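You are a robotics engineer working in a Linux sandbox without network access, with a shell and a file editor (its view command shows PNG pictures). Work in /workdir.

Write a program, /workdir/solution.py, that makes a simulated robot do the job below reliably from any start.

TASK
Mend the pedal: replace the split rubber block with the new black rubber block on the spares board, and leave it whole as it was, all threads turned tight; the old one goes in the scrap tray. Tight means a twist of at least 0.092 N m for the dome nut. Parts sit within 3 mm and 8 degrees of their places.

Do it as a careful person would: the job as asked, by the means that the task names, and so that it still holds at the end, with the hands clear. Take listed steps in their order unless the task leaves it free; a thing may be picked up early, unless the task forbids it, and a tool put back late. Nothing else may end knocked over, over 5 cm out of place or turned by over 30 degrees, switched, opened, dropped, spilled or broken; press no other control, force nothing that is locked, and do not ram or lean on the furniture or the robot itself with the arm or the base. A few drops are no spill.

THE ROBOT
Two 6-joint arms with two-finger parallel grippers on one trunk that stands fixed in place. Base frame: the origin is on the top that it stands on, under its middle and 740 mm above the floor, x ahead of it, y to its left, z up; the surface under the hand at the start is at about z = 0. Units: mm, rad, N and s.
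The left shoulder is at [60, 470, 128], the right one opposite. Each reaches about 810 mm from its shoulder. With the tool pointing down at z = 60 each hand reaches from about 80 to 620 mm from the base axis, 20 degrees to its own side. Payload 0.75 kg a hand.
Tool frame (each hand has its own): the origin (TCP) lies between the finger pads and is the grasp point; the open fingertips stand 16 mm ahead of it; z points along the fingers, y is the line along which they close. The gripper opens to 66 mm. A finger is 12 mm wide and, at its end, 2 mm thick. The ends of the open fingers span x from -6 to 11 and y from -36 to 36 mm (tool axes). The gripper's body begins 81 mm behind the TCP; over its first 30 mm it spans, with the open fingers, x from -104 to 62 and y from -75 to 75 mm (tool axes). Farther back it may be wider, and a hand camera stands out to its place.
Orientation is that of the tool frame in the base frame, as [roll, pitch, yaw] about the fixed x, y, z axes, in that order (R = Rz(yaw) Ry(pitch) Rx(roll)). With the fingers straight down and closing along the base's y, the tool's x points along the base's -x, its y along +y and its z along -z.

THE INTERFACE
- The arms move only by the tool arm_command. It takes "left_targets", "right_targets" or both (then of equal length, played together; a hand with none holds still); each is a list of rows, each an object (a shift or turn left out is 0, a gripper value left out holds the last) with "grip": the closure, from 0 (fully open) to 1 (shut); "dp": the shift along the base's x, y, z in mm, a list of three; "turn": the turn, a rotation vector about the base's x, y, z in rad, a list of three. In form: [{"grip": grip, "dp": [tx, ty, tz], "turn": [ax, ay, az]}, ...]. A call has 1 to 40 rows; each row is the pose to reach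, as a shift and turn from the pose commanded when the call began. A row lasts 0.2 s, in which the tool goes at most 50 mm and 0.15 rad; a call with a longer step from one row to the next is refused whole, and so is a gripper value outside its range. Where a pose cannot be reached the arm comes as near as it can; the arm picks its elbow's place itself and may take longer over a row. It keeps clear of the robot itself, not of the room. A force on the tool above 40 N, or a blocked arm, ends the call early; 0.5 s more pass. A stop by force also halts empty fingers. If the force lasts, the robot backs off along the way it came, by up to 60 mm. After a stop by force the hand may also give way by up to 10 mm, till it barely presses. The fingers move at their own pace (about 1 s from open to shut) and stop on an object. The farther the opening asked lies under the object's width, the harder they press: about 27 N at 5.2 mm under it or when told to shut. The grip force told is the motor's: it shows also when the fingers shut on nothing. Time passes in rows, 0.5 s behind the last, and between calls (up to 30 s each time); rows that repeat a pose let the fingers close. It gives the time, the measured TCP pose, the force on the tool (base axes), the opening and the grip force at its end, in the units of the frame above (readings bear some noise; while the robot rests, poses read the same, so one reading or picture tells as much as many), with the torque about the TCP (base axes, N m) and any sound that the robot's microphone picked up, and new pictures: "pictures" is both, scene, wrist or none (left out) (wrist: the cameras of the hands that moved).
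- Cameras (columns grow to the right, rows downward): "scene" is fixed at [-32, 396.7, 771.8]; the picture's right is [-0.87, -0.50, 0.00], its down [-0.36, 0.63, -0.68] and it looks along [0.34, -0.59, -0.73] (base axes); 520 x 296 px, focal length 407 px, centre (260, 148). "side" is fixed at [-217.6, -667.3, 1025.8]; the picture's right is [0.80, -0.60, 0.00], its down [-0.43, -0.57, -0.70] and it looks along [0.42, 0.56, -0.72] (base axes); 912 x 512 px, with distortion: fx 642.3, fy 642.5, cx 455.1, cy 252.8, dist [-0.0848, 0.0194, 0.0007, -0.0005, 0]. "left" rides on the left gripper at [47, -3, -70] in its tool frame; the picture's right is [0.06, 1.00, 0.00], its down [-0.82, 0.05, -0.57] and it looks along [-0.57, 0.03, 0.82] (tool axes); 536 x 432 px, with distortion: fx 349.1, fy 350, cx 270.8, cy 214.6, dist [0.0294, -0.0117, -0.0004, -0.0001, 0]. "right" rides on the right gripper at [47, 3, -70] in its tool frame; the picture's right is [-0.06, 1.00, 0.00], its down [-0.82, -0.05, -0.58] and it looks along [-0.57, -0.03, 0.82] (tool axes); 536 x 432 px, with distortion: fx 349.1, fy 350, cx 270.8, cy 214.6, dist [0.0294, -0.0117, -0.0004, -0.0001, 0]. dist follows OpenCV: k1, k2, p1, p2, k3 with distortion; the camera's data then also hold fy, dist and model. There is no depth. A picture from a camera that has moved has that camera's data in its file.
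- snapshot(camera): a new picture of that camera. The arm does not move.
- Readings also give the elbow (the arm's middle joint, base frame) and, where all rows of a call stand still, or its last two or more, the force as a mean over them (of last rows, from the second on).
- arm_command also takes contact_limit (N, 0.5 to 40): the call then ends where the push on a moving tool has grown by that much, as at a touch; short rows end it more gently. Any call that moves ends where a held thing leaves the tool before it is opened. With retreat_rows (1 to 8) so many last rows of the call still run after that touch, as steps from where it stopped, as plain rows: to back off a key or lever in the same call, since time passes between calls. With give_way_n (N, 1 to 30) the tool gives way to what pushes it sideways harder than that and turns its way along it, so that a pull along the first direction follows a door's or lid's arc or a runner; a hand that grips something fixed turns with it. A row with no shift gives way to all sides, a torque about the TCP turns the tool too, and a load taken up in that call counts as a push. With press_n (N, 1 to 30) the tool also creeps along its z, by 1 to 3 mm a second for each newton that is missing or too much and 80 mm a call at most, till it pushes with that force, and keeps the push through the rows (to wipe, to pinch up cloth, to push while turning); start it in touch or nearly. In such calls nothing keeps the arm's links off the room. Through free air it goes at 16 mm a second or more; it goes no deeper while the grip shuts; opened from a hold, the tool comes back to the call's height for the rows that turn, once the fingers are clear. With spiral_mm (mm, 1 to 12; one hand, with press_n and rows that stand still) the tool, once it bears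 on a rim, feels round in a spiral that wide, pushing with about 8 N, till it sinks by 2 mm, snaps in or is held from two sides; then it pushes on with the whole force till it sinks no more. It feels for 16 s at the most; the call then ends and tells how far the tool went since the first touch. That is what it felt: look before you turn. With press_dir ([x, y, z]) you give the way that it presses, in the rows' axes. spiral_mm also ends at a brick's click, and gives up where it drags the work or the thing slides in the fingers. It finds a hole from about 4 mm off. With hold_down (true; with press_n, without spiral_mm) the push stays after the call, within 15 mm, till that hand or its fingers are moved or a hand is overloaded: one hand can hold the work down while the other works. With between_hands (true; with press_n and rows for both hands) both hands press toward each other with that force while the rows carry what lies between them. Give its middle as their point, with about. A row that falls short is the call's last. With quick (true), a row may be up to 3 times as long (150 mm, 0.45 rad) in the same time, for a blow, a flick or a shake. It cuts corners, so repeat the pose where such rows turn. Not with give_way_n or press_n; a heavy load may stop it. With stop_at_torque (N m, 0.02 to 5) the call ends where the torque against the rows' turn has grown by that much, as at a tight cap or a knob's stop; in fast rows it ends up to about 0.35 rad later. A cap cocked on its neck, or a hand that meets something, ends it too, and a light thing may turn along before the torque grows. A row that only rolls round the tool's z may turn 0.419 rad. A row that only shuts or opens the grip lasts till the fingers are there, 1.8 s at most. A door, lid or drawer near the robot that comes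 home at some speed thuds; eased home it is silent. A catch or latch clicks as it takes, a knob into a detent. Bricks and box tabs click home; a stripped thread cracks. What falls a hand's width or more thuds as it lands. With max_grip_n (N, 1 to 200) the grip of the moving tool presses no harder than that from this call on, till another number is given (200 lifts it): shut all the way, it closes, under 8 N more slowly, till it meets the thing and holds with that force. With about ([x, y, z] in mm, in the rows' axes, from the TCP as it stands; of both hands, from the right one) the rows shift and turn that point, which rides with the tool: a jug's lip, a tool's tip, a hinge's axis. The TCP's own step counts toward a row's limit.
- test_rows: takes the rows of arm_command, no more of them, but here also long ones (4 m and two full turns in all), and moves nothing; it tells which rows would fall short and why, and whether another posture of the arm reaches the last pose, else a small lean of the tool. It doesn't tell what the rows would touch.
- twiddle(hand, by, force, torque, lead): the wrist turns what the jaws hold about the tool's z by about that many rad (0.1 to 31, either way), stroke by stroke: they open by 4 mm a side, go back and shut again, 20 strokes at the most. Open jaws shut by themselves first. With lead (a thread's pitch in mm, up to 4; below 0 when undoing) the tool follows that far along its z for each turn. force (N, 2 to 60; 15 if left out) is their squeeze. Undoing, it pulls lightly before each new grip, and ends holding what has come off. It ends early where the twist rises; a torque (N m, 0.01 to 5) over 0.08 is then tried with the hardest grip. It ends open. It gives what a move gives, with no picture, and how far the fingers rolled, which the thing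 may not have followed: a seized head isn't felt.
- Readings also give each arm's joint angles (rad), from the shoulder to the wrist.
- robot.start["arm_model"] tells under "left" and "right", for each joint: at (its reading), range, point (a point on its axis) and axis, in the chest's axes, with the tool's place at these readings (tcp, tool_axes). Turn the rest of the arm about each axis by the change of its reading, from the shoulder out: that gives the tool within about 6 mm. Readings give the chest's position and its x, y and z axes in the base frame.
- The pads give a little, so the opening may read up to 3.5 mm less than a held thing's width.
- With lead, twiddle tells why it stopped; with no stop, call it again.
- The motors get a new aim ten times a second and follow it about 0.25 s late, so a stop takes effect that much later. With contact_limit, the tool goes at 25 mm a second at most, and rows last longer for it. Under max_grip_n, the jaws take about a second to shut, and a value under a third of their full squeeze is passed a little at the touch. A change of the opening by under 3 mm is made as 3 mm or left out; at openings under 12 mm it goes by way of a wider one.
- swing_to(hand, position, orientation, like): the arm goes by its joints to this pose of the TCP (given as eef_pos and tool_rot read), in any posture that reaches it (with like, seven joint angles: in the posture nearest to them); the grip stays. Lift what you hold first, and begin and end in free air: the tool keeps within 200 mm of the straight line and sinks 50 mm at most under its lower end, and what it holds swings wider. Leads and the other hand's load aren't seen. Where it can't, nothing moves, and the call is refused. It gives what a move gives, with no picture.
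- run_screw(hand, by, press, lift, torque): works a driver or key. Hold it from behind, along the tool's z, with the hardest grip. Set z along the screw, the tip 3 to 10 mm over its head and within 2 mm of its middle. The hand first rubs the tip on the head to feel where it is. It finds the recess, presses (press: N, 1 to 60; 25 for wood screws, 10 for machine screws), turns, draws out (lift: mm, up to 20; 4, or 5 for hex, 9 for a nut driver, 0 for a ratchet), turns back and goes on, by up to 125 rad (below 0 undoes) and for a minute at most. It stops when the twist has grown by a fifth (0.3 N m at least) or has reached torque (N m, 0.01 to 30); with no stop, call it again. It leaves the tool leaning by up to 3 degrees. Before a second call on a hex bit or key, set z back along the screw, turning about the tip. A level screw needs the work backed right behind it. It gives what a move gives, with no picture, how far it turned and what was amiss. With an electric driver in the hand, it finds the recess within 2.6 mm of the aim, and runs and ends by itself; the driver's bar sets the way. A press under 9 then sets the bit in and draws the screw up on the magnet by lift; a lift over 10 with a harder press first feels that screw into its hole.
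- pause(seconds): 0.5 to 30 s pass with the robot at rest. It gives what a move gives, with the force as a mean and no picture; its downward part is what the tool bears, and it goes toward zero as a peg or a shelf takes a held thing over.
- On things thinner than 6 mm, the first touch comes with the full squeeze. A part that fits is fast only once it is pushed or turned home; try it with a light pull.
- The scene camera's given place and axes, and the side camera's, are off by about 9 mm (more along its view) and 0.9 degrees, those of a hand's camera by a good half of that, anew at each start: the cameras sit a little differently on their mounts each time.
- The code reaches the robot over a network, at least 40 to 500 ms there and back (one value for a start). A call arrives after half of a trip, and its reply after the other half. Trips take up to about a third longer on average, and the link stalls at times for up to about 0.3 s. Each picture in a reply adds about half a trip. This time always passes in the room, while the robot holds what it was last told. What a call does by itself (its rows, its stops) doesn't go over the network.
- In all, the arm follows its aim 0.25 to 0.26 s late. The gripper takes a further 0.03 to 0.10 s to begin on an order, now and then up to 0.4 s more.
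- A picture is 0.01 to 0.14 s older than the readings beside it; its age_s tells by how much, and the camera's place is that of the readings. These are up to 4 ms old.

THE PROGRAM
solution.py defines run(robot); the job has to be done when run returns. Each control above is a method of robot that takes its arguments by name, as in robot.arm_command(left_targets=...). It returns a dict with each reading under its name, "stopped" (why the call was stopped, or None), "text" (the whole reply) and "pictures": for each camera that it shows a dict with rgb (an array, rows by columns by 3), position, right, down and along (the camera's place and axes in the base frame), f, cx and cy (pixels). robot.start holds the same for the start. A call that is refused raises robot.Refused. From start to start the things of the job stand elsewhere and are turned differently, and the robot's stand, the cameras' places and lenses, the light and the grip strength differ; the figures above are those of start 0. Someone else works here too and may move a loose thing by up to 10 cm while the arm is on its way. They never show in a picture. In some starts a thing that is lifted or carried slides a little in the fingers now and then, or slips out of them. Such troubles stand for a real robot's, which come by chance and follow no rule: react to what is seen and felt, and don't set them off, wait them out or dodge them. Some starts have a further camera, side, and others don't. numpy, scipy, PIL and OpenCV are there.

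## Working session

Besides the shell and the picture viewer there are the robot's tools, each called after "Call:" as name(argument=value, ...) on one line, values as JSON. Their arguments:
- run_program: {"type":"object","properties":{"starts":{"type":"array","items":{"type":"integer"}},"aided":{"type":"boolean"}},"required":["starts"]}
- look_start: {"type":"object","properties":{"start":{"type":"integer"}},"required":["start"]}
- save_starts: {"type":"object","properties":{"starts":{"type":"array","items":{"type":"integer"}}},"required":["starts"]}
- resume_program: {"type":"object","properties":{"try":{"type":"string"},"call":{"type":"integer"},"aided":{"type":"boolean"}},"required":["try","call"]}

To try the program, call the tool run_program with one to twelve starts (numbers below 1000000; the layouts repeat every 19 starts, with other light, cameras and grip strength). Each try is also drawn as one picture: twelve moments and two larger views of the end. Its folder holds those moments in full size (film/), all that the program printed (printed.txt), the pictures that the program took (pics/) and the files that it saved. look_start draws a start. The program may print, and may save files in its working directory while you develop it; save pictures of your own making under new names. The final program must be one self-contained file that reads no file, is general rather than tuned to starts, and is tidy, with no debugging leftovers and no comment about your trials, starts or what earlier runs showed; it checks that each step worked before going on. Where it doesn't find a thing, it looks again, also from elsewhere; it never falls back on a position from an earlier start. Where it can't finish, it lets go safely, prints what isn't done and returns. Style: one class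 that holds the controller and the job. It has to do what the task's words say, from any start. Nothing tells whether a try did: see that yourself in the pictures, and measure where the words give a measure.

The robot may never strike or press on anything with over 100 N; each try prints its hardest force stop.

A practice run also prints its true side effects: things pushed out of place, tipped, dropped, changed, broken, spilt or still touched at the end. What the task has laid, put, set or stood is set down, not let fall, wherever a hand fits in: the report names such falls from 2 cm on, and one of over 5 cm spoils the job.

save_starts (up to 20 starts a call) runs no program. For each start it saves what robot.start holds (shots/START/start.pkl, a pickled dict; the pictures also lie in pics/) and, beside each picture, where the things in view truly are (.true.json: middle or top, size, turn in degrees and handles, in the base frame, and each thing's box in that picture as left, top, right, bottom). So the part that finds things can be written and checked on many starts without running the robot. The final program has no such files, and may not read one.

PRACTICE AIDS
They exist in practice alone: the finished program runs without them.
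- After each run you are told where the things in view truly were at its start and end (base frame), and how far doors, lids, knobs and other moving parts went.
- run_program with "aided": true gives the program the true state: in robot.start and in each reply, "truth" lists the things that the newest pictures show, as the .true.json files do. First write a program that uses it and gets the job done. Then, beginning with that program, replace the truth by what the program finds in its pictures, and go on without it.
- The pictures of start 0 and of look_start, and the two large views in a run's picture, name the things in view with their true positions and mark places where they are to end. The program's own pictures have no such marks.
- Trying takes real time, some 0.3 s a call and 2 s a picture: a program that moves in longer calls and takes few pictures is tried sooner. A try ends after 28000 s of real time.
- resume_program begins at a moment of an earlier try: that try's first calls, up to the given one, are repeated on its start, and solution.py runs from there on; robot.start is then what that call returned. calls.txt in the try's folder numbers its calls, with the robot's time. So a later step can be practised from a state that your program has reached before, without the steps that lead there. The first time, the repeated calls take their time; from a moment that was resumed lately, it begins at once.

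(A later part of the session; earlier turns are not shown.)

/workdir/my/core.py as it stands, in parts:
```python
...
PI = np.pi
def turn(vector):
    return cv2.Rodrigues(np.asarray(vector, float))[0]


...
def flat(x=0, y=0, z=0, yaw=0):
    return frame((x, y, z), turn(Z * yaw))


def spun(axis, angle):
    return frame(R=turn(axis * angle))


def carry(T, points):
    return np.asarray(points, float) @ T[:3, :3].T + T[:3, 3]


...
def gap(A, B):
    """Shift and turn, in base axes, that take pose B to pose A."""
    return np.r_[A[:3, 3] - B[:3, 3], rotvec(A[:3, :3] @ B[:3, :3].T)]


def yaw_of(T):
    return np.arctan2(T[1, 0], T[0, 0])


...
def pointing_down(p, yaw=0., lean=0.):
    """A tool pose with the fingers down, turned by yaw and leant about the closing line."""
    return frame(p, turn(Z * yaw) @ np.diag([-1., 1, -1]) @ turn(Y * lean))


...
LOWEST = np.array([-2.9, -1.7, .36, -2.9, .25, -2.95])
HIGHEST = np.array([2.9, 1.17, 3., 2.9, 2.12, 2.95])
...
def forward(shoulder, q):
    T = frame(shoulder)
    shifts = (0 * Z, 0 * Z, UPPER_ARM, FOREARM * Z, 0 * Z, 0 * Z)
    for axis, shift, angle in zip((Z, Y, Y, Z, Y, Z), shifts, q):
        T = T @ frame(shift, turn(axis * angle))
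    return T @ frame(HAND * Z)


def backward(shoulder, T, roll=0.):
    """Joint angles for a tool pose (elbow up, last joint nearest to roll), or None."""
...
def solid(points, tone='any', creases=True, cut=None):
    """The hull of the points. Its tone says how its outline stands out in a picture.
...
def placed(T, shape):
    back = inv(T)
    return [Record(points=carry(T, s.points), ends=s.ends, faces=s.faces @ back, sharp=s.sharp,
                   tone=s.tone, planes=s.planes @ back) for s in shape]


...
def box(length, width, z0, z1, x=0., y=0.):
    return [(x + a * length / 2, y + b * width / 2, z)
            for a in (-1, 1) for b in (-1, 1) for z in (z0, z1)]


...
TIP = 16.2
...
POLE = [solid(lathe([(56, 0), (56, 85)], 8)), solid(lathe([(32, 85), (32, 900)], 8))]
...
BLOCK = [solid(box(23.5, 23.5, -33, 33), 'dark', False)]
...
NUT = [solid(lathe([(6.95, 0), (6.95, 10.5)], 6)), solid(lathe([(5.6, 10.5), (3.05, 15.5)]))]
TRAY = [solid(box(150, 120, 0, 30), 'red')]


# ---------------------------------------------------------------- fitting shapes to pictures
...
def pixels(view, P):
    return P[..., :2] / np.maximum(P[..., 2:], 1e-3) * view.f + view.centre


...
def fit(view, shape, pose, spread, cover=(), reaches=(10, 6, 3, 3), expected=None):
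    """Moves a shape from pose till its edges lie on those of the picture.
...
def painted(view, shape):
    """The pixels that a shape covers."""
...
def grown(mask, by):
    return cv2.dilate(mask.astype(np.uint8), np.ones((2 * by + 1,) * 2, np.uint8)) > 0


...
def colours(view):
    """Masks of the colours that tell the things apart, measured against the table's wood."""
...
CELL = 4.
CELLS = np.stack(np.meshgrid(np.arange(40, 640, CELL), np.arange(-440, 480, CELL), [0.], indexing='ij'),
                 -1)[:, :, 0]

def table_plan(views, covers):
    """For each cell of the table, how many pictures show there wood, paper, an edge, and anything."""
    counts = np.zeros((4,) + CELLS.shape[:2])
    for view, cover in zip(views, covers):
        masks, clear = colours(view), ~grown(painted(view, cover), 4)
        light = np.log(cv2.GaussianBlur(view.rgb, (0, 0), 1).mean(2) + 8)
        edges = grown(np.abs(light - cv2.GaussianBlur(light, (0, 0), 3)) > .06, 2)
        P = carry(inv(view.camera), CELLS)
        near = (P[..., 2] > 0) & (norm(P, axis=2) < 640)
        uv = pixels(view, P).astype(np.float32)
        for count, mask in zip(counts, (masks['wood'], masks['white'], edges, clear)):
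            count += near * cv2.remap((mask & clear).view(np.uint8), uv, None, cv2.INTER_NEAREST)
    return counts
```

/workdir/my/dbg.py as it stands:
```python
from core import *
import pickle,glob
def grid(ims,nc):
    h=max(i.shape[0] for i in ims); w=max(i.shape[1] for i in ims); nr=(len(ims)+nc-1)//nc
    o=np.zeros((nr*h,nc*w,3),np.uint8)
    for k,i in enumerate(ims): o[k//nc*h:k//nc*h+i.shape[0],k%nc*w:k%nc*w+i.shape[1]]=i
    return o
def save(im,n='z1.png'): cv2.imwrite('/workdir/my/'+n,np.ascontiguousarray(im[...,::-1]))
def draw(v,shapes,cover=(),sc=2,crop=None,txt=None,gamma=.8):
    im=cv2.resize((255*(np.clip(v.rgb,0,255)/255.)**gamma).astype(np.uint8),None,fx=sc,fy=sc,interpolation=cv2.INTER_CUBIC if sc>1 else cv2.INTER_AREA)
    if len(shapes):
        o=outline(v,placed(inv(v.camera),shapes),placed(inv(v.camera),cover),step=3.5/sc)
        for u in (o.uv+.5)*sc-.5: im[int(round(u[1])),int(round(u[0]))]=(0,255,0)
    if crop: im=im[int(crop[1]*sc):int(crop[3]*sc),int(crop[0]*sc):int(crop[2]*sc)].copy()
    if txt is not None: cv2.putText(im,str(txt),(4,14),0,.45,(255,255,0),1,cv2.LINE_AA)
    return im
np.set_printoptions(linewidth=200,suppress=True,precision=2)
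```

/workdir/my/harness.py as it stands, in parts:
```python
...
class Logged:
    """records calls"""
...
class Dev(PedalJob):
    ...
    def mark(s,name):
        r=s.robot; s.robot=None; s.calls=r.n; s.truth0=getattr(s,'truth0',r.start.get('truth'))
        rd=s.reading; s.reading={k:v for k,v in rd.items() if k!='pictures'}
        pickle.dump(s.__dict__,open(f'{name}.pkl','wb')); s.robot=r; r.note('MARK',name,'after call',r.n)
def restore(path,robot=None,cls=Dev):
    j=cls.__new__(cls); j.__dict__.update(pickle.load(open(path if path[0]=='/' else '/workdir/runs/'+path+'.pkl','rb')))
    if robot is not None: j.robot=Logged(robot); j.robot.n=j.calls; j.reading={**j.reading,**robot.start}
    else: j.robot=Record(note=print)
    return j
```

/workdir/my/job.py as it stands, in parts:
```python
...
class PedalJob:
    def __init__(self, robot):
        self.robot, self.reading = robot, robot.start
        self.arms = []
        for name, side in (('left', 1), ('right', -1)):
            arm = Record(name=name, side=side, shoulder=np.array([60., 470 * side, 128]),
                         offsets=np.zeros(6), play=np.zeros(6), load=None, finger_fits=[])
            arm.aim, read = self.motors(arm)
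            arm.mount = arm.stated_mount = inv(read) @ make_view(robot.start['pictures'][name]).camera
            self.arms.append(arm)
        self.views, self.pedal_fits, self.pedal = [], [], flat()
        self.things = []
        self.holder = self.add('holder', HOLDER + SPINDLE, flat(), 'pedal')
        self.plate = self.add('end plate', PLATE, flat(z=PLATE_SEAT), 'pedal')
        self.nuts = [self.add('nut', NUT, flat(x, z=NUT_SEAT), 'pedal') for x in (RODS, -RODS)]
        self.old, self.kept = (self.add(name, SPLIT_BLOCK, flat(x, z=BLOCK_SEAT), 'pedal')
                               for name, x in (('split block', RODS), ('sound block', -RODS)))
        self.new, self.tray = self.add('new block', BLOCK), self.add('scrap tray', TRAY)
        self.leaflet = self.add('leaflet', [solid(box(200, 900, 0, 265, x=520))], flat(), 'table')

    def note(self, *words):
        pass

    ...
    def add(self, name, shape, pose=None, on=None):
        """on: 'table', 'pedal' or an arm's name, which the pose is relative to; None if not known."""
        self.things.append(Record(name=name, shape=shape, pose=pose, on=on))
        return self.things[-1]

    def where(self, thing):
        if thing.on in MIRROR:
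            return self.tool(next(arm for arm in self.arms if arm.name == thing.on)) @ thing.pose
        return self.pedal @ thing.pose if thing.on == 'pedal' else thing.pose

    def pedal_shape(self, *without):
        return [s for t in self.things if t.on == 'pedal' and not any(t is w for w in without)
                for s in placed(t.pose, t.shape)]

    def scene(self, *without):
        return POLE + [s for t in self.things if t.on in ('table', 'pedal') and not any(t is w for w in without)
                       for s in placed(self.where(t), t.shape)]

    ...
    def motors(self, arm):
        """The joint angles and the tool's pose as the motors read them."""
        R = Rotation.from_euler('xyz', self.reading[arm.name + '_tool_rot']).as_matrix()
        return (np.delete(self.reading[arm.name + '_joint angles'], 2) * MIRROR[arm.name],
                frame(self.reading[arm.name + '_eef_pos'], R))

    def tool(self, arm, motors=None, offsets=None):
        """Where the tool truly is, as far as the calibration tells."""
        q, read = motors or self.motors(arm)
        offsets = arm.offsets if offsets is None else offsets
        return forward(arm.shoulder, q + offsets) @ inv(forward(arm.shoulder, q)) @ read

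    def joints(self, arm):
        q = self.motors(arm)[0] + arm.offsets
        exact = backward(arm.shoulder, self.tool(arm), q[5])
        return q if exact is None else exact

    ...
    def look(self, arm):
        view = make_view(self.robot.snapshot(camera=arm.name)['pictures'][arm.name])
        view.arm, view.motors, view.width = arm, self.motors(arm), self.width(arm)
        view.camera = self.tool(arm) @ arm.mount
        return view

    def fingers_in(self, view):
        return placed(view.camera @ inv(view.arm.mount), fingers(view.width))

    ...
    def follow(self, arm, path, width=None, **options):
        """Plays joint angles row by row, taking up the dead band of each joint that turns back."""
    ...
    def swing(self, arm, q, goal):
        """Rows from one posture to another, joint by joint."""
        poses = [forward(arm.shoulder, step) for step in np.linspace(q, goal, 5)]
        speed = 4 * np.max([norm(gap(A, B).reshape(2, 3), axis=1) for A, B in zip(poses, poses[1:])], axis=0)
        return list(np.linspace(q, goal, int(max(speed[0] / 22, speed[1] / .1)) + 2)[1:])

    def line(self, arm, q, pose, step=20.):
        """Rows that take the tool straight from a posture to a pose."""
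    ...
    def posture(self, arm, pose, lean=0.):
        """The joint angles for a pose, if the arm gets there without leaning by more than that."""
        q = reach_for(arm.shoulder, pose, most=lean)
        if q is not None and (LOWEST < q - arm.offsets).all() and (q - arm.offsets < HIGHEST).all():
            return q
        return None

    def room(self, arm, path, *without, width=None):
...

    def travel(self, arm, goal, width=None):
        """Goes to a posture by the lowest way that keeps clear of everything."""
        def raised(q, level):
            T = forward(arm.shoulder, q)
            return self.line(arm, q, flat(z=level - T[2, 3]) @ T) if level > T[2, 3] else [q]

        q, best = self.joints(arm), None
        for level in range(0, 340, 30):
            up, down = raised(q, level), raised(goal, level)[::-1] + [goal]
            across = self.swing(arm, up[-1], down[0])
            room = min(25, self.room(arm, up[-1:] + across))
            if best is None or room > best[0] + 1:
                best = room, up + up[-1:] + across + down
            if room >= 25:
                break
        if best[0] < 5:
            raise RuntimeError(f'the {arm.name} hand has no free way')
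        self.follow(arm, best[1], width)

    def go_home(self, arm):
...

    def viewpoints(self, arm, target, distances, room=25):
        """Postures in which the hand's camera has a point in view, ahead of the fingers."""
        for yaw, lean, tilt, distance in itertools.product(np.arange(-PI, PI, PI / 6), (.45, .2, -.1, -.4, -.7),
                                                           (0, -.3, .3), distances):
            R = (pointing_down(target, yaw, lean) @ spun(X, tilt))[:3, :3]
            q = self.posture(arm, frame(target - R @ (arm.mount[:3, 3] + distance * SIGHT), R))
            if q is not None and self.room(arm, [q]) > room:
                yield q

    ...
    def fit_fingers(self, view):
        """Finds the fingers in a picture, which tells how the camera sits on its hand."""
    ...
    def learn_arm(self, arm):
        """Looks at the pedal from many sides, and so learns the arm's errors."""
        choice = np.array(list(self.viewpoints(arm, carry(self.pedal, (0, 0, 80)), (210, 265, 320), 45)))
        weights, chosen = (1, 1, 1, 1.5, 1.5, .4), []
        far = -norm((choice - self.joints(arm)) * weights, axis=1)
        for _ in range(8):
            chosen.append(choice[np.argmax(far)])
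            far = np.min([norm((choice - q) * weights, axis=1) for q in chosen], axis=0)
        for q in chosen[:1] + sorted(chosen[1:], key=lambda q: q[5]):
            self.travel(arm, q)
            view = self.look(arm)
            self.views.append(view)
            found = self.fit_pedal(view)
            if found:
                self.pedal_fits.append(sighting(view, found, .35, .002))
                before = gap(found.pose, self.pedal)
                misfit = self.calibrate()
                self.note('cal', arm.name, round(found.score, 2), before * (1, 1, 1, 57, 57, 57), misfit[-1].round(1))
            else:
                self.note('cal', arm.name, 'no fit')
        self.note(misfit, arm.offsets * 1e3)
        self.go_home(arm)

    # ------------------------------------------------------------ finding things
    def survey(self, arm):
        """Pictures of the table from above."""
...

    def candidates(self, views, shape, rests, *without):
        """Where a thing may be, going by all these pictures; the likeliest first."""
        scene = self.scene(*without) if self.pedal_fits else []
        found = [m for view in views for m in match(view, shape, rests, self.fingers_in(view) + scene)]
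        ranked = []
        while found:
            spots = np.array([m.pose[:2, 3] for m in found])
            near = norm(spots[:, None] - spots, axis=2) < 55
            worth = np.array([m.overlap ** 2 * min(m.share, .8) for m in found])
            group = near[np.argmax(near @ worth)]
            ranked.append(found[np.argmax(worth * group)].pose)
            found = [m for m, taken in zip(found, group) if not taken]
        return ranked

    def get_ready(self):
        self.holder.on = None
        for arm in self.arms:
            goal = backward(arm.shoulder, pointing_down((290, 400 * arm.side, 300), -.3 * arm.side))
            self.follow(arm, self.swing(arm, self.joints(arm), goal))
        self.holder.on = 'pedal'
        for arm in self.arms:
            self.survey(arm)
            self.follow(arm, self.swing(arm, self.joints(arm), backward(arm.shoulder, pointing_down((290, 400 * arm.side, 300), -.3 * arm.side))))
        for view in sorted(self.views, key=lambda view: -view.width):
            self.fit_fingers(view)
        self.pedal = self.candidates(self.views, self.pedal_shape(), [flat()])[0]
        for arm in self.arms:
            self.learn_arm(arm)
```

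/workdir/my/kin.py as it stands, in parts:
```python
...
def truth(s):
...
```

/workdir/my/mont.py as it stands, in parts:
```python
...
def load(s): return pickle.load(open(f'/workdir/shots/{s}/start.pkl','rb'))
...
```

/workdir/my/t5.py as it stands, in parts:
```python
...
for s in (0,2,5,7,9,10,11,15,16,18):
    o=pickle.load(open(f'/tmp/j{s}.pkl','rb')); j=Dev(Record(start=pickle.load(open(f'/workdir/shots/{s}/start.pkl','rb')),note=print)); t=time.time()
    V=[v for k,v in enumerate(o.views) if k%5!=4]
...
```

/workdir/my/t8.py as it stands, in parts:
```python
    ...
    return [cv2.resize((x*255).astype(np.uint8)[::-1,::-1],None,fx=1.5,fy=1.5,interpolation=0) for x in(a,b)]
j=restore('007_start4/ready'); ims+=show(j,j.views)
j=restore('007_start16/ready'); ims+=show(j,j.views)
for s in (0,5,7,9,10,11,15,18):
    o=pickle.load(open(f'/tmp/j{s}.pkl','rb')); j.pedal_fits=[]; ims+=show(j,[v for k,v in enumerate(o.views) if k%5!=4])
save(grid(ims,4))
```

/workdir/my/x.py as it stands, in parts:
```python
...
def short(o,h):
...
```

View /workdir/my/z1.png

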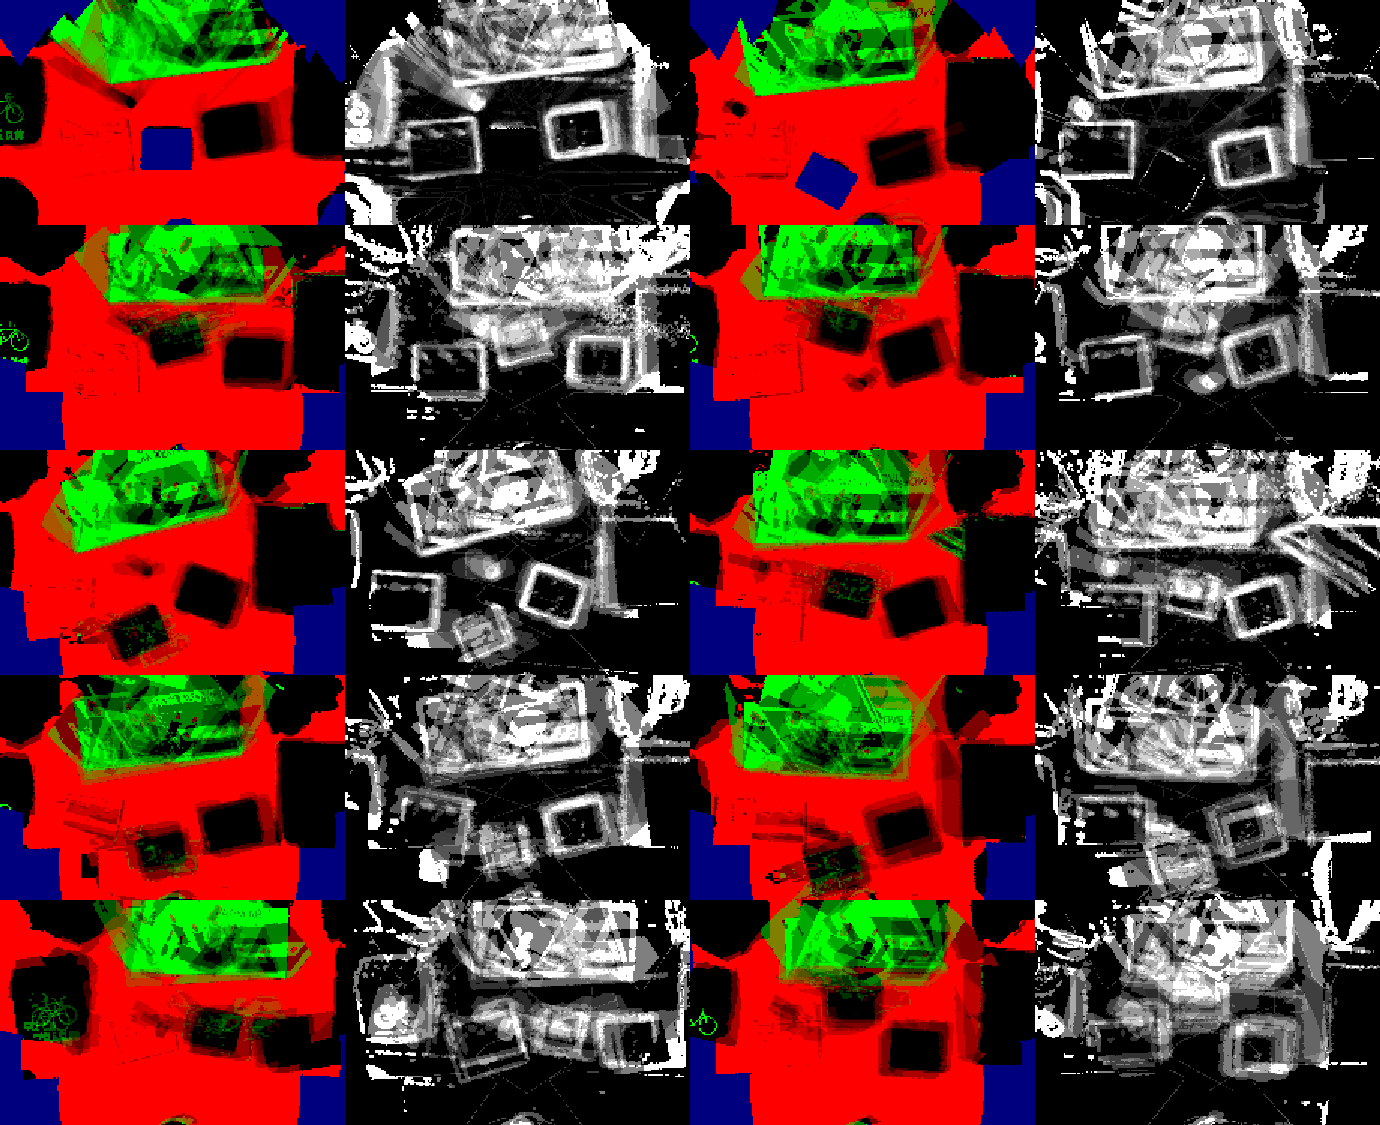

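```bash
cd /workdir/my; python - <<'E'
s=open('core.py').read()
a=s.index("def table_plan(")
s=s[:a]+'''def table_plan(views, covers):
    """For each cell of the table, the share of the pictures that show there wood, paper and an edge."""
    counts = np.zeros((4,) + CELLS.shape[:2], np.float32)
    for view, cover in zip(views, covers):
        masks, clear = colours(view), ~grown(painted(view, cover), 4)
        light = np.log(cv2.GaussianBlur(view.rgb, (0, 0), 1).mean(2) + 8)
        edges = grown(np.abs(light - cv2.GaussianBlur(light, (0, 0), 3)) > .06, 2)
        P = carry(inv(view.camera), CELLS)
        near = (P[..., 2] > 0) & (norm(P, axis=2) < 640)
        uv = pixels(view, P).astype(np.float32)
        for count, mask in zip(counts, (masks['wood'], masks['white'], edges, clear)):
            count += near * cv2.remap((mask & clear).view(np.uint8), uv, None, cv2.INTER_NEAREST)
    wood, paper, edges = counts[:3] / np.maximum(counts[3], 1)
    return Record(wood=wood, paper=paper, edges=edges)


def leaflet_on(plan):
    """The pose of the standing leaflet: the foot line of the largest patch of paper."""
    paper = (plan.paper > .4) & (plan.wood < .25)
    paper = cv2.morphologyEx(paper.view(np.uint8), cv2.MORPH_OPEN, np.ones((2, 2), np.uint8))
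    count, labels, stats, _ = cv2.connectedComponentsWithStats(grown(paper, 2).view(np.uint8))
    if count < 2 or stats[1:, 4].max() * CELL ** 2 < 15000:
        return None
    points = CELLS[(labels == 1 + np.argmax(stats[1:, 4])) & (paper > 0)]

    def depth(yaw):
        behind = points @ turn(Z * yaw)[:, 0]
        return behind.mean() - np.percentile(behind, 3)

    T = spun(Z, min(np.arange(-.5, .5, .02), key=depth))
    points = carry(inv(T), points)
    foot = np.percentile(points[:, 0], 2)
    return T @ flat(foot, np.percentile(points[points[:, 0] < foot + 40, 1], (1, 99)).mean())


def board_on(plan):
    """The pose of the spares board: a rectangle of edges round plain wood."""
    edges = plan.edges * (cv2.blur(plan.wood, (5, 5)) > .6)
    around = np.mgrid[-32:33, -32:33].transpose(1, 2, 0) * CELL
    best = .25, None
    for yaw in np.arange(0, PI, PI / 60):
        out = (np.abs(around @ turn(Z * yaw)[:2, :2]) - (90, 70)).max(2)
        rim, inside = (np.float32(m / m.sum()) for m in (np.abs(out) < 5, out < -12))
        score = (cv2.filter2D(edges, -1, rim - inside, borderType=cv2.BORDER_CONSTANT)
                 * cv2.filter2D(plan.wood, -1, inside, borderType=cv2.BORDER_CONSTANT))
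        if score.max() > best[0]:
            best = score.max(), flat(*CELLS.reshape(-1, 3)[np.argmax(score)], yaw)
    return best[1]
'''
s=s.replace("TRAY = [solid(box(150, 120, 0, 30), 'red')]","""TRAY = [solid(box(150, 120, 0, 30), 'red')]
BOARD = [solid(box(180, 140, 0, 12))]
LEAFLET = [solid(box(193, 440, 0, 1, x=96.5) + box(2, 440, 264, 265, x=96.5))]""")
open('core.py','w').write(s)

s=open('job.py').read()
s=s.replace('''            arm.aim, read = self.motors(arm)
''','''            read = self.motors(arm)[1]
            arm.aim = backward(arm.shoulder, pointing_down(read[:3, 3], yaw_of(read) + PI))
''')
s=s.replace('''        self.leaflet = self.add('leaflet', [solid(box(200, 900, 0, 265, x=520))], flat(), 'table')
''','''        self.leaflet, self.board = self.add('leaflet', LEAFLET), self.add('spares board', BOARD)
        self.pedal_found, self.free = False, None
''')
s=s.replace('''        return POLE + [s for t in self.things if t.on in ('table', 'pedal') and not any(t is w for w in without)''','''        places = ('table', 'pedal') if self.pedal_found else ('table',)
        return POLE + [s for t in self.things if t.on in places and not any(t is w for w in without)''')
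a=s.index("    def travel("); b=s.index("    def viewpoints(")
s=s[:a]+'''    def route(self, arm, goal):
        """The lowest way to a posture that keeps clear of everything, or None."""
        def raised(q, level):
            T = forward(arm.shoulder, q)
            return self.line(arm, q, flat(z=level - T[2, 3]) @ T) if level > T[2, 3] else [q]

        q, best = self.joints(arm), (8, None)
        for detour, level in itertools.product((False, True), range(0, 340, 30)):
            up, down = raised(q, level), raised(goal, level)[::-1] + [goal]
            stops = [up[-1]] + [np.r_[self.home(arm)[:5], roll] for roll in (q[5], goal[5]) if detour] + down[:1]
            across = [row for a, b in zip(stops, stops[1:]) for row in self.swing(arm, a, b)]
            room = min(25, self.room(arm, up[-1:] + across))
            if room > best[0] + 1 and all(self.allowed(arm, row) for row in up[1:] + down):
                best = room, up + up[-1:] + across + down
            if best[0] >= 24:
                break
        return best[1]

    def travel(self, arm, goal, width=None):
        path = self.route(arm, goal)
        if path is None:
            raise RuntimeError(f'the {arm.name} hand has no free way')
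        self.follow(arm, path, width)

    def go(self, arm, pose, width=None, step=20., near=.8, tries=4):
        """Goes straight to a pose, and makes up for falling short."""
        for _ in range(tries):
            path = self.line(arm, self.joints(arm), pose, step)
            self.follow(arm, path, width)
            off = gap(forward(arm.shoulder, path[-1]), self.tool(arm))
            self.note('go', off * (1, 1, 1, 57, 57, 57), 'lag', ((arm.aim - self.motors(arm)[0]) * 1e3).round())
            if norm(off[:3]) < near and norm(off[3:]) < near / 60:
                break

    def roll(self, arm, angle, step=.4):
        """Rows that only turn the last joint."""
        count = int(np.ceil(abs(angle) / step))
        return [self.joints(arm) + np.eye(6)[5] * angle * (k + 1) / count for k in range(count)]

    def grip(self, arm, width, **options):
        self.follow(arm, [self.joints(arm)], width, **options)

    def home(self, arm):
        return backward(arm.shoulder, pointing_down((290, 400 * arm.side, 300), -.3 * arm.side))

'''+s[b:]
s=s.replace('''        if q is not None and (LOWEST < q - arm.offsets).all() and (q - arm.offsets < HIGHEST).all():
            return q
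        return None
''','''        return q if q is not None and self.allowed(arm, q, .05) else None

    def allowed(self, arm, q, margin=0.):
        return (LOWEST + margin < q - arm.offsets).all() and (q - arm.offsets < HIGHEST - margin).all()
''')
s=s.replace('''        choice = np.array(list(self.viewpoints(arm, carry(self.pedal, (0, 0, 80)), (210, 265, 320), 45)))
''','''        choice = sorted(self.viewpoints(arm, carry(self.pedal, (0, 0, 80)), (210, 265, 320), 40),
                        key=lambda q: forward(arm.shoulder, q)[2, 2])
        choice = np.array(choice[:max(25, sum(forward(arm.shoulder, q)[2, 2] < -.87 for q in choice))])
''')
s=s.replace('''            self.travel(arm, q)
            view = self.look(arm)
            self.views.append(view)
            found''','''            if self.route(arm, q) is None:
                continue
            self.travel(arm, q)
            view = self.look(arm)
            self.views.append(view)
            found''')
s=s.replace("        self.go_home(arm)\n","        self.travel(arm, self.home(arm))\n")
s=s.replace("scene = self.scene(*without) if self.pedal_fits else []","scene = self.scene(*without)")
a=s.index("    def get_ready(")
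s=s[:a]+'''    def map_table(self):
        """Finds the leaflet, the board and the free parts of the table."""
        plan = table_plan(self.views, [self.fingers_in(view) + self.scene(self.leaflet, self.board)
                                       for view in self.views])
        for thing, pose in ((self.leaflet, leaflet_on(plan)), (self.board, board_on(plan))):
            thing.pose, thing.on = pose, None if pose is None else 'table'
        self.free = cv2.distanceTransform(np.pad((plan.wood > .7) & (plan.edges < .4), 1).view(np.uint8),
                                          cv2.DIST_L2, 5)[1:-1, 1:-1] * CELL

    def get_ready(self):
        for arm in self.arms:
            self.travel(arm, self.home(arm))
        for arm in self.arms:
            self.survey(arm)
            self.travel(arm, self.home(arm))
        for view in sorted(self.views, key=lambda view: -view.width):
            self.fit_fingers(view)
        self.pedal = self.candidates(self.views, self.pedal_shape(), [flat()])[0]
        self.pedal_found = True
        self.map_table()
        for arm in self.arms:
            self.learn_arm(arm)
        self.map_table()
        self.find_split_block()

    def find_split_block(self):
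        """Turns the pedal's frame so that its x points to the paler, perished block."""
        paler = []
        for view in self.views:
            light = np.log(view.rgb.mean(2) + 8)
            ends = [light[painted(view, placed(self.where(block), [solid(box(12, 12, -25, 15))]))
                          & ~painted(view, self.fingers_in(view) + self.scene(block, self.holder))]
                    for block in (self.old, self.kept)]
            if min(map(len, ends)) > 60:
                paler.append(np.median(ends[0]) - np.median(ends[1]))
        self.note('paler', np.array(paler))
        if not paler or abs(np.median(paler)) < .2:
            raise RuntimeError('neither block looks split')
        if np.median(paler) < 0:
            self.pedal = self.pedal @ spun(Z, PI)
        self.kept.shape = BLOCK
'''
open('job.py','w').write(s)
E
cat > t9.py <<'E'
from harness import *
from kin import truth
def rep(s,j):
    T=truth(s); g=lambda n:([(t['centre'][:2],t['yaw']) for t in T if t['name']==n]+[None])[0]
    f=lambda P,x=0: None if P is None else (carry(P,(x,0,0))[:2].round(),round(np.degrees(yaw_of(P))-90*(x>0)))
    print(s,'leaflet',f(j.leaflet.pose,96),g('pedal leaflet'),'board',f(j.board.pose),g('spares board'))
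j=restore('007_start4/ready'); j.pedal_found=True; j.leaflet.shape=LEAFLET; j.leaflet.on=None; j.board=j.add('b',BOARD); t=time.time(); j.map_table(); print(time.time()-t); rep(4,j); j.find_split_block(); print(np.degrees(yaw_of(j.pedal)))
for s in (0,2,5,7,9,10,11,15,16,18):
    o=pickle.load(open(f'/tmp/j{s}.pkl','rb')); j=Dev(Record(start=pickle.load(open(f'/workdir/shots/{s}/start.pkl','rb')),note=print))
    j.views=[v for k,v in enumerate(o.views) if k%5!=4]; j.pedal=j.candidates(j.views,j.pedal_shape(),[flat()])[0]; j.pedal_found=True; j.map_table(); rep(s,j)
E
python t9.py
```

```text
0.6101067066192627
4 leaflet (array([543.,  -6.]), -85) ([538.0, -8.0], -82.0) board (array([244., 216.]), 96) ([243.0, 216.0], -83.0)
    paler [-1.2  -1.51 -1.52 -1.13 -1.26 -1.16 -1.65]
-91.29914190357223
0 leaflet (array([548.,  -1.]), -85) ([537.0, -6.0], -87.0) board (array([248., 200.]), 90) ([252.0, 207.0], -88.0)
2 leaflet (array([591., -29.]), -92) ([550.0, -23.0], -90.0) board None ([260.0, 159.0], -95.0)
5 leaflet (array([556.,  87.]), -88) ([545.0, 75.0], -89.0) board (array([260., 264.]), 96) ([264.0, 261.0], -84.0)
7 leaflet (array([521., 105.]), -76) ([525.0, 108.0], -74.0) board (array([236., 320.]), 84) ([247.0, 327.0], -93.0)
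9 leaflet (array([495., 106.]), -91) ([494.0, 109.0], -89.0) board (array([200., 260.]), 87) ([208.0, 262.0], -92.0)
10 leaflet (array([506.,  55.]), -85) ([487.0, 69.0], -83.0) board (array([220., 248.]), 78) ([232.0, 257.0], -100.0)
11 leaflet (array([504., 129.]), -87) ([475.0, 98.0], -94.0) board (array([232., 268.]), 90) ([246.0, 258.0], -91.0)
15 leaflet (array([544., -68.]), -90) ([526.0, -61.0], -91.0) board (array([252., 100.]), 105) None
16 leaflet (array([506., 107.]), -83) ([479.0, 105.0], -84.0) board None ([220.0, 308.0], -90.0)
18 leaflet (array([545.,  21.]), -88) ([542.0, 20.0], -89.0) board None ([268.0, 223.0], -84.0)
```

```bash
cd /workdir/my; python - <<'E'
s=open('job.py').read()
s=s.replace('''    def find_split_block(self):''','''    def see_pedal(self, view, *without):
        """Follows the pedal in a picture from near by."""
        cover = self.fingers_in(view) + self.load_in(view)
        found = fit(view, self.pedal_shape(*without), self.pedal, (8, 8, 2, .01, .01, .04), cover, (12, 6, 3, 3),
                    flat(*self.pedal[:2, 3], 0, yaw_of(self.pedal)))
        self.note('pedal', round(found.score, 2), int(found.length), gap(found.pose @ flat(z=125), self.pedal @ flat(z=125)) * (1, 1, 1, 57, 57, 57))
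        self.pedal = found.pose
        return found

    def load_in(self, view):
        load = view.arm.load
        return placed(view.camera @ inv(view.arm.mount) @ load.pose, load.shape) if load else []

    def find_split_block(self):''')
open('job.py','w').write(s)
E
cat >> harness.py <<'E'
def tr(j,name,arm=None):
    o=j.robot.snapshot(camera=arm.name if arm else 'scene')
    return [(t['centre'],t['yaw'],t['tilt']) for t in o.get('truth',[]) if t['name']==name and 'centre' in t]
E
cat > ../solution.py <<'E'
import sys; sys.path.insert(0,'/workdir/my')
from harness import *
def run(robot):
    j=Dev(Logged(robot)); j.get_ready(); j.mark('ready')
    a=j.arms[0]; nut=j.nuts[1]
    def at(h,yaw): return pointing_down(carry(j.pedal,nut.pose[:3,3]+Z*(h+TIP)),yaw)
    yaws=yaw_of(j.pedal)+PI/6+np.arange(6)*PI/3
    yaw=max(yaws,key=lambda y:(lambda q:-9 if q is None else q[5])(j.posture(a,at(3,y),.1)))
    j.travel(a,j.posture(a,at(45,yaw),.3),22); j.go(a,at(30,yaw)); j.see_pedal(j.look(a))
    j.go(a,at(18,yaw)); j.see_pedal(j.look(a)); j.go(a,at(3,yaw),step=8); j.see_pedal(j.look(a))
    j.mark('atnut'); rise=0
    for k in range(17):
        j.grip(a,0); j.follow(a,j.roll(a,-5*PI/3)); rise+=.8*5/6
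        j.note(k,'off',gap(j.tool(a),at(3+rise,yaw))[:3],'lag',((a.aim-j.motors(a)[0])*1e3).round(),tr(j,'dome nut',a))
        if k>=8:
            T=j.tool(a); j.follow(a,j.line(a,j.joints(a),flat(z=5)@T,3)); up=j.tool(a)[2,3]-T[2,3]
            j.note('pull',up,tr(j,'dome nut',a),tr(j,'pedal holder',a))
            if up>2.5:
                j.go(a,flat(z=12)@T,tries=1); j.note('pull',j.tool(a)[2,3]-T[2,3],tr(j,'dome nut',a),tr(j,'pedal holder',a)); break
            j.follow(a,j.line(a,j.joints(a),T,3))
        j.grip(a,21); j.follow(a,j.roll(a,5*PI/3))
        j.go(a,at(3+rise,yaw),near=1.5,tries=2)
    j.mark('off')
E
```

```text
(no output)
```

Call:
run_program(starts=[4], aided=true)

```text
start 4: the program crashed; ended at 302 s after 166 calls; force stops 0; side effects: none; picture: runs/008_start4/film.png
truly, at the start (base frame, mm): pedal holder middle [243.0, 34.0, 67.0], turned -91.0 degrees; black rubber block middle [243.0, 68.0, 88.0], turned -91.0 degrees; black rubber block middle [364.0, 129.0, 33.0], turned 45.0 degrees; pedal end plate middle [243.0, 34.0, 126.0], turned -91.0 degrees; dome nut middle [243.0, 68.0, 132.0], turned -91.0 degrees; dome nut middle [242.0, 0.0, 132.0], turned -91.0 degrees; split rubber block middle [242.0, 0.0, 88.0], turned -91.0 degrees; scrap tray top [290.0, -138.0, 4.0], turned -80.0 degrees; scrap tray middle [290.0, -138.0, 15.0], turned -80.0 degrees; spares board middle [243.0, 216.0, 16.0], turned -83.0 degrees; pedal leaflet middle [538.0, -8.0, 133.0], turned -82.0 degrees; folded orange t-shirt middle [359.0, 457.0, 31.0], turned -89.0 degrees; folded orange t-shirt middle [368.0, 462.0, 10.0], turned -91.0 degrees
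truly, at the end (base frame, mm): pedal holder middle [243.0, 34.0, 67.0], turned -90.0 degrees; black rubber block middle [243.0, 68.0, 88.0], turned -91.0 degrees; black rubber block middle [364.0, 129.0, 33.0], turned 45.0 degrees; pedal end plate middle [242.0, 35.0, 126.0], turned -90.0 degrees; dome nut middle [243.0, 68.0, 138.0], turned -160.0 degrees; dome nut middle [243.0, 0.0, 132.0], turned -90.0 degrees; split rubber block middle [243.0, 0.0, 88.0], turned -90.0 degrees; scrap tray top [290.0, -138.0, 4.0], turned -80.0 degrees; spares board middle [243.0, 216.0, 16.0], turned -83.0 degrees; scrap tray middle [290.0, -138.0, 15.0], turned -80.0 degrees; folded blue shorts middle [361.0, -460.0, 24.0], turned -89.0 degrees; pedal leaflet middle [538.0, -8.0, 133.0], turned -82.0 degrees; folded blue shorts middle [367.0, -454.0, 8.0], turned -91.0 degrees; folded orange t-shirt middle [359.0, 457.0, 31.0], turned -89.0 degrees; folded orange t-shirt middle [368.0, 462.0, 10.0], turned -91.0 degrees; orange t-shirt middle [634.0, -355.0, 35.0], its own corners (two of the hem, then the upper outer ends) [[553.0, -350.0, 2.0], [629.0, -332.0, 1.0], [650.0, -453.0, 1.0], [573.0, -282.0, 3.0]], the middle of its top edge [726.0, -407.0, 2.0], 17% lying open
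Traceback (most recent call last):
  File "solution.py", line 13, in run
    j.grip(a,0); j.follow(a,j.roll(a,-5*PI/3)); rise+=.8*5/6
                 ~~~~~~~~^^^^^^^^^^^^^^^^^^^^^
  File "/workdir/my/job.py", line 122, in follow
    raise RuntimeError(f'the {arm.name} arm was stopped: {self.reading["stopped"]}')
RuntimeError: the left arm was stopped: stopped in row 6 (left hand): the held thing left the tool; the commanded pose is now the measured one
```

```bash
cd /workdir/runs; grep -v 'snapshot' 008_start4/log.txt | awk '/MARK ready/{f=1} f||!/^#/' | cut -c1-200 | head -90
```

```text
    cal left 0.6 [ 1.5  -1.59  7.79 -2.26  0.69 -0.9 ] 0.1
    cal left 0.62 [-0.19  0.08 -0.12  0.37  0.45 -0.35] 1.2
    cal left 0.53 [ 0.35 -0.73 -0.76 -0.36  0.45  0.21] 2.7
    cal left 0.58 [ 0.63 -0.38  0.05  0.21 -0.2   0.51] 2.1
    cal left 0.61 [ 0.67 -0.75  0.87 -0.03 -0.29 -0.07] 1.7
    cal left 0.57 [-1.07  1.75  0.7   0.16 -0.06  0.06] 3.9
    cal left 0.55 [-0.39  0.48 -1.01 -0.16  0.12  0.11] 2.4
    cal left 0.49 [-0.51  0.24 -0.3   0.05  0.02 -0.35] 2.4
    [2.08 2.06 4.04 2.57 2.23 4.   2.35 2.36] [  0.     4.59  -1.22  34.99  12.22 -15.62]
    cal right 0.57 [ 6.31  9.62  2.53  1.5  -2.   -1.48] 0.2
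    cal right no fit
    cal right 0.57 [-2.31  3.86  0.26  0.48 -0.21  0.09] 0.8
    cal right 0.53 [-0.06 -0.35  0.13  0.03 -0.05 -0.02] 0.5
    cal right 0.53 [ 0.39  0.45 -1.25 -0.2  -0.06 -0.04] 2.2
    cal right 0.53 [-0.21 -0.86  0.08 -0.4   0.15 -0.14] 2.8
    cal right 0.65 [ 0.37 -0.6  -0.42 -0.07 -0.44 -0.14] 2.8
    cal right 0.6 [-0.46 -0.02  0.58 -0.13  0.03  0.14] 1.6
    [2.06 2.11 4.12 2.47 2.14 4.01 2.43 2.4  2.69 1.01 0.85 2.18 3.05 2.97 1.59] [-15.37  -2.32   2.24  21.85  39.5   -8.91]
    paler [-1.19 -1.47 -1.49 -1.21 -0.82 -1.22 -1.22 -0.53 -0.27 -1.51 -1.12]
MARK ready after call 54
#55 arm l r33  t 148.1 p [237.9, 64.3, 177.8] F [-1.5, 2.4, 0.1] Tz -0.05 w 21.7 g 0.1 q6 -2.03 
#56 arm l r1  t 148.9 p [240.8, 66.9, 169.5] F [1.3, -4.2, 1.8] Tz 0.02 w 21.7 g 0.0 q6 -2.025 
    go [ 0.09 -0.33  2.44 -0.83 -0.05 -0.  ] lag [  5. -36.  19.  -1. -33.   0.]
#57 arm l r1  t 149.8 p [240.7, 66.4, 172.1] F [1.8, -3.4, 0.9] Tz -0.02 w 21.7 g 0.1 q6 -2.03 
    go [ 0.25  0.16 -0.05  0.01 -0.49 -0.13] lag [  2. -38.  20.  -2. -36.   1.]
    pedal 0.52 572 [-0.66  0.25 -0.24  0.1  -0.07 -0.2 ]
#59 arm l r1  t 150.8 p [240.3, 66.5, 160.1] F [2.1, -4.1, 1.3] Tz -0.04 w 21.7 g 0.1 q6 -2.023 
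    go [ 0.07  0.25 -0.3   0.05  0.36  0.08] lag [ -3. -26.  19.   2. -31.   0.]
    pedal 0.51 591 [ 0.38 -0.07  0.45 -0.05 -0.05  0.07]
#61 arm l r2  t 152.1 p [241.2, 67.2, 146.4] F [-1.5, -1.0, 1.0] Tz 0.01 w 21.7 g 0.0 q6 -2.032 
    go [-0.39 -0.51 -1.12  0.15 -0.06  0.05] lag [  1.   0.  19.  -4. -33.  -1.]
#62 arm l r1  t 152.9 p [241.4, 66.8, 144.0] F [-1.4, 1.8, -0.3] Tz -0.02 w 21.7 g 0.0 q6 -2.032 
    go [-0.59 -0.13  1.29  0.03 -0.11  0.05] lag [ -6.   1.  13.   2. -30. -11.]
#63 arm l r1  t 153.8 p [239.5, 66.7, 144.9] F [0.4, 2.0, -0.4] Tz 0.0 w 21.7 g 0.0 q6 -2.023 
    go [ 1.26 -0.02  0.3  -0.35  0.09  0.05] lag [ -2. -13.   5.   1. -27.  -7.]
#64 arm l r1  t 154.6 p [240.6, 65.0, 145.2] F [1.1, -3.8, 0.7] Tz 0.02 w 21.7 g 0.0 q6 -2.023 
    go [ 0.24  1.69  0.11  0.33  0.01 -0.29] lag [  5. -30.  13.  -4. -28.   5.]
    pedal 0.53 591 [-0.37  0.06 -0.35  0.07 -0.01 -0.02]
MARK atnut after call 65
#66 arm l r1  t 155.8 p [241.6, 66.7, 145.0] F [0.5, -0.1, -0.3] Tz 0.01 w 10.8 g 31.8 q6 -2.026 
#67 arm l r14  t 159.3 p [240.8, 66.2, 145.9] F [-1.1, -1.7, -3.4] Tz -0.03 w 10.8 g 31.8 q6 3.054 left hand out of reach, approached as far as the arm can: row 14 (row 14: joint 6 at its end (1 is at
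    0 off [ 0.33 -0.52  0.22] lag [   4.  -18.   -1.   -1.  -14. -162.] [([243.0, 68.0, 132.0], -159.0, 0), ([242.0, 0.0, 132.0], -91.0, 0)]
#69 arm l r1  t 160.6 p [240.7, 66.9, 146.8] F [-1.2, 1.4, -1.9] Tz -0.01 w 21.0 g 0.1 q6 3.06 
#70 arm l r14  t 164.0 p [242.1, 66.9, 148.1] F [-0.9, 0.5, -1.5] Tz 0.0 w 21.0 g 0.0 q6 -2.171 
#71 arm l r2  t 165.0 p [240.9, 67.1, 144.9] F [-1.2, 3.1, -1.0] Tz -0.01 w 21.0 g 0.0 q6 -2.046 
    go [-0.47 -0.37  0.68 -0.5   0.    1.13] lag [ -11.    3.    0.    7.  -22. -170.]
#72 arm l r1  t 166.1 p [240.8, 66.7, 144.9] F [-0.8, 3.1, 1.2] Tz -0.02 w 11.2 g 32.1 q6 -2.042 
#73 arm l r14  t 169.5 p [240.7, 66.7, 145.3] F [-2.1, 4.6, 0.1] Tz -0.07 w 10.8 g 31.7 q6 3.049 left hand out of reach, approached as far as the arm can: row 14 (row 14: joint 6 at its end (1 is at t
    1 off [ 0.29 -0.05 -0.9 ] lag [  -7.    3.    1.    4.  -24. -311.] [([243.0, 68.0, 133.0], 140.0, 0), ([242.0, 0.0, 132.0], -90.0, 0)]
#75 arm l r1  t 170.7 p [241.1, 66.3, 144.9] F [-1.3, 1.3, 0.6] Tz -0.01 w 21.0 g 0.0 q6 3.058 
#76 arm l r14  t 174.2 p [241.2, 65.3, 143.7] F [-1.4, 1.0, -0.2] Tz -0.01 w 21.0 g 0.1 q6 -2.168 
#77 arm l r2  t 175.3 p [239.9, 68.8, 146.5] F [1.9, -4.8, 1.2] Tz -0.03 w 21.0 g 0.0 q6 -2.042 
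    go [ 0.53 -2.1  -0.2  -0.11 -0.52  0.55] lag [  -7.  -30.   11.    4.  -18. -306.]
#78 arm l r1  t 176.2 p [240.4, 66.2, 147.6] F [-0.8, 2.9, 0.4] Tz -0.04 w 21.0 g 0.1 q6 -2.021 
    go [ 0.01  0.54 -1.34  0.35  0.58 -0.06] lag [  -9.    8.   -8.    5.  -18. -301.]
#79 arm l r1  t 177.2 p [241.2, 66.7, 147.9] F [-2.8, 7.9, 0.0] Tz -0.04 w 10.8 g 31.5 q6 -2.021 
#80 arm l r14  t 180.6 p [240.9, 65.9, 148.4] F [-3.1, 6.3, 4.6] Tz -0.03 w 10.8 g 32.0 q6 3.053 left hand out of reach, approached as far as the arm can: row 14 (row 14: joint 6 at its end (1 is at t
    2 off [ 0.46 -0.86  1.47] lag [ -11.   -1.    4.    7.  -34. -463.] [([243.0, 68.0, 134.0], 81.0, 0), ([243.0, 0.0, 132.0], -90.0, 0)]
#82 arm l r1  t 181.9 p [241.9, 64.1, 148.3] F [-0.4, 1.4, -0.2] Tz 0.01 w 21.0 g 0.0 q6 3.058 
#83 arm l r14  t 185.3 p [242.2, 62.8, 148.0] F [-0.3, -0.4, 0.0] Tz 0.01 w 21.0 g 0.1 q6 -2.171 
#84 arm l r2  t 186.4 p [239.8, 69.9, 142.4] F [0.5, -2.0, 1.2] Tz -0.03 w 21.0 g 0.0 q6 -2.03 
    go [ 0.58 -3.22  4.5  -0.77 -0.31  0.11] lag [  -9.  -17.    9.    1.   -8. -456.]
#85 arm l r1  t 187.2 p [239.5, 66.6, 149.8] F [0.5, -0.2, -1.7] Tz -0.03 w 21.0 g 0.1 q6 -2.025 
    go [ 0.92  0.14 -2.84  0.04  0.07  0.03] lag [ -11.  -30.   -5.   -0.  -15. -454.]
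#86 arm l r1  t 188.2 p [239.0, 66.4, 150.9] F [0.3, -1.3, -0.2] Tz -0.02 w 11.2 g 31.6 q6 -2.025 
#87 arm l r14  t 191.7 p [240.2, 68.2, 151.8] F [-0.1, 2.8, -0.3] Tz -0.04 w 11.2 g 32.1 q6 3.053 left hand out of reach, approached as far as the arm can: row 14 (row 14: joint 6 at its end (1 is at 
    3 off [-0.18  1.5   4.19] lag [ -14.  -28.    1.    5.  -27. -612.] [([243.0, 68.0, 135.0], -39.0, 0), ([243.0, 0.0, 132.0], -90.0, 0)]
#89 arm l r1  t 193.0 p [239.5, 67.2, 153.0] F [0.2, -1.6, -1.1] Tz -0.02 w 21.0 g 0.1 q6 3.056 
#90 arm l r14  t 196.4 p [241.1, 64.4, 154.4] F [1.3, -4.2, 0.6] Tz 0.01 w 21.0 g 0.0 q6 -2.171 
#91 arm l r2  t 197.5 p [240.8, 70.1, 143.1] F [0.6, -0.8, 0.9] Tz -0.01 w 21.0 g 0.2 q6 -2.035 
    go [-0.41 -3.38  4.43 -0.77 -0.09  0.4 ] lag [ -16.    7.    6.   10.   -7. -612.]
#92 arm l r1  t 198.3 p [240.5, 66.5, 147.7] F [-0.8, 2.5, -1.2] Tz -0.01 w 21.0 g 0.1 q6 -2.026 
    go [-0.06  0.22 -0.07 -0.08 -0.21 -0.14] lag [ -18.   -8.   -8.    6.  -12. -611.]
#93 arm l r1  t 199.3 p [240.1, 66.5, 148.1] F [0.5, 1.5, 0.0] Tz -0.01 w 11.2 g 31.4 q6 -2.021 
#94 arm l r14  t 203.0 p [240.8, 66.8, 149.2] F [-1.3, 2.4, -0.3] Tz -0.05 w 10.8 g 31.9 q6 3.053 left hand out of reach, approached as far as the arm can: row 14 (row 14: joint 6 at its end (1 is at 
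    4 off [0.37 0.09 0.9 ] lag [ -20.  -12.    3.   10.  -25. -768.] [([243.0, 68.0, 136.0], -99.0, 0), ([243.0, 0.0, 132.0], -90.0, 0)]
#96 arm l r1  t 204.2 p [239.7, 66.4, 149.4] F [0.0, 0.0, 0.2] Tz -0.02 w 21.0 g 0.0 q6 3.058 
#97 arm l r14  t 207.7 p [239.8, 64.5, 146.1] F [2.2, -2.9, 0.3] Tz 0.0 w 21.0 g 0.0 q6 -2.168 
#98 arm l r2  t 208.7 p [242.4, 67.5, 152.9] F [1.8, -4.9, 0.5] Tz -0.03 w 21.0 g 0.0 q6 -2.037 
    go [-1.99 -0.72 -4.64  0.56  0.55  0.54] lag [ -14.  -20.   -5.   11.    1. -764.]
#99 arm l r1  t 209.6 p [240.3, 67.6, 148.2] F [-0.8, 0.4, 0.6] Tz -0.04 w 21.0 g 0.1 q6 -2.023 
    go [ 0.11 -0.9   0.09  0.04 -0.21 -0.37] lag [ -19.   16.   -7.    6.   -0. -761.]
#100 arm l r1  t 210.8 p [238.8, 66.7, 147.4] F [0.2, -0.2, 3.9] Tz -0.02 w 11.2 g 32.0 q6 -2.019 
#101 arm l r14  t 214.3 p [240.4, 67.8, 148.1] F [-0.1, 1.0, 8.6] Tz 0.0 w 11.2 g 31.3 q6 3.051 left hand out of reach, approached as far as the arm can: row 14 (row 14: joint 6 at its end (1 is at th
    5 off [-0.    1.13 -0.86] lag [ -23.   -0.   14.   12.  -31. -923.] [([243.0, 68.0, 136.0], -159.0, 0), ([242.0, 0.0, 132.0], -90.0, 0)]
#103 arm l r1  t 215.6 p [240.1, 67.1, 147.6] F [1.2, 0.2, 2.1] Tz -0.06 w 21.3 g 0.1 q6 3.058 
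#104 arm l r14  t 219.0 p [243.1, 67.3, 142.1] F [0.6, 0.4, 2.1] Tz -0.01 w 21.0 g 0.0 q6 -2.164 
#105 arm l r2  t 220.0 p [238.4, 66.6, 153.7] F [1.0, -1.2, -0.4] Tz 0.03 w 21.3 g 0.1 q6 -2.04 
    go [ 2.    0.12 -4.69  0.76  0.02  0.81] lag [ -23.  -21.  -13.    9.    5. -917.]
#106 arm l r1  t 221.2 p [241.1, 67.9, 149.3] F [-0.2, 0.7, 0.0] Tz -0.03 w 21.3 g 0.0 q6 -2.026 
```

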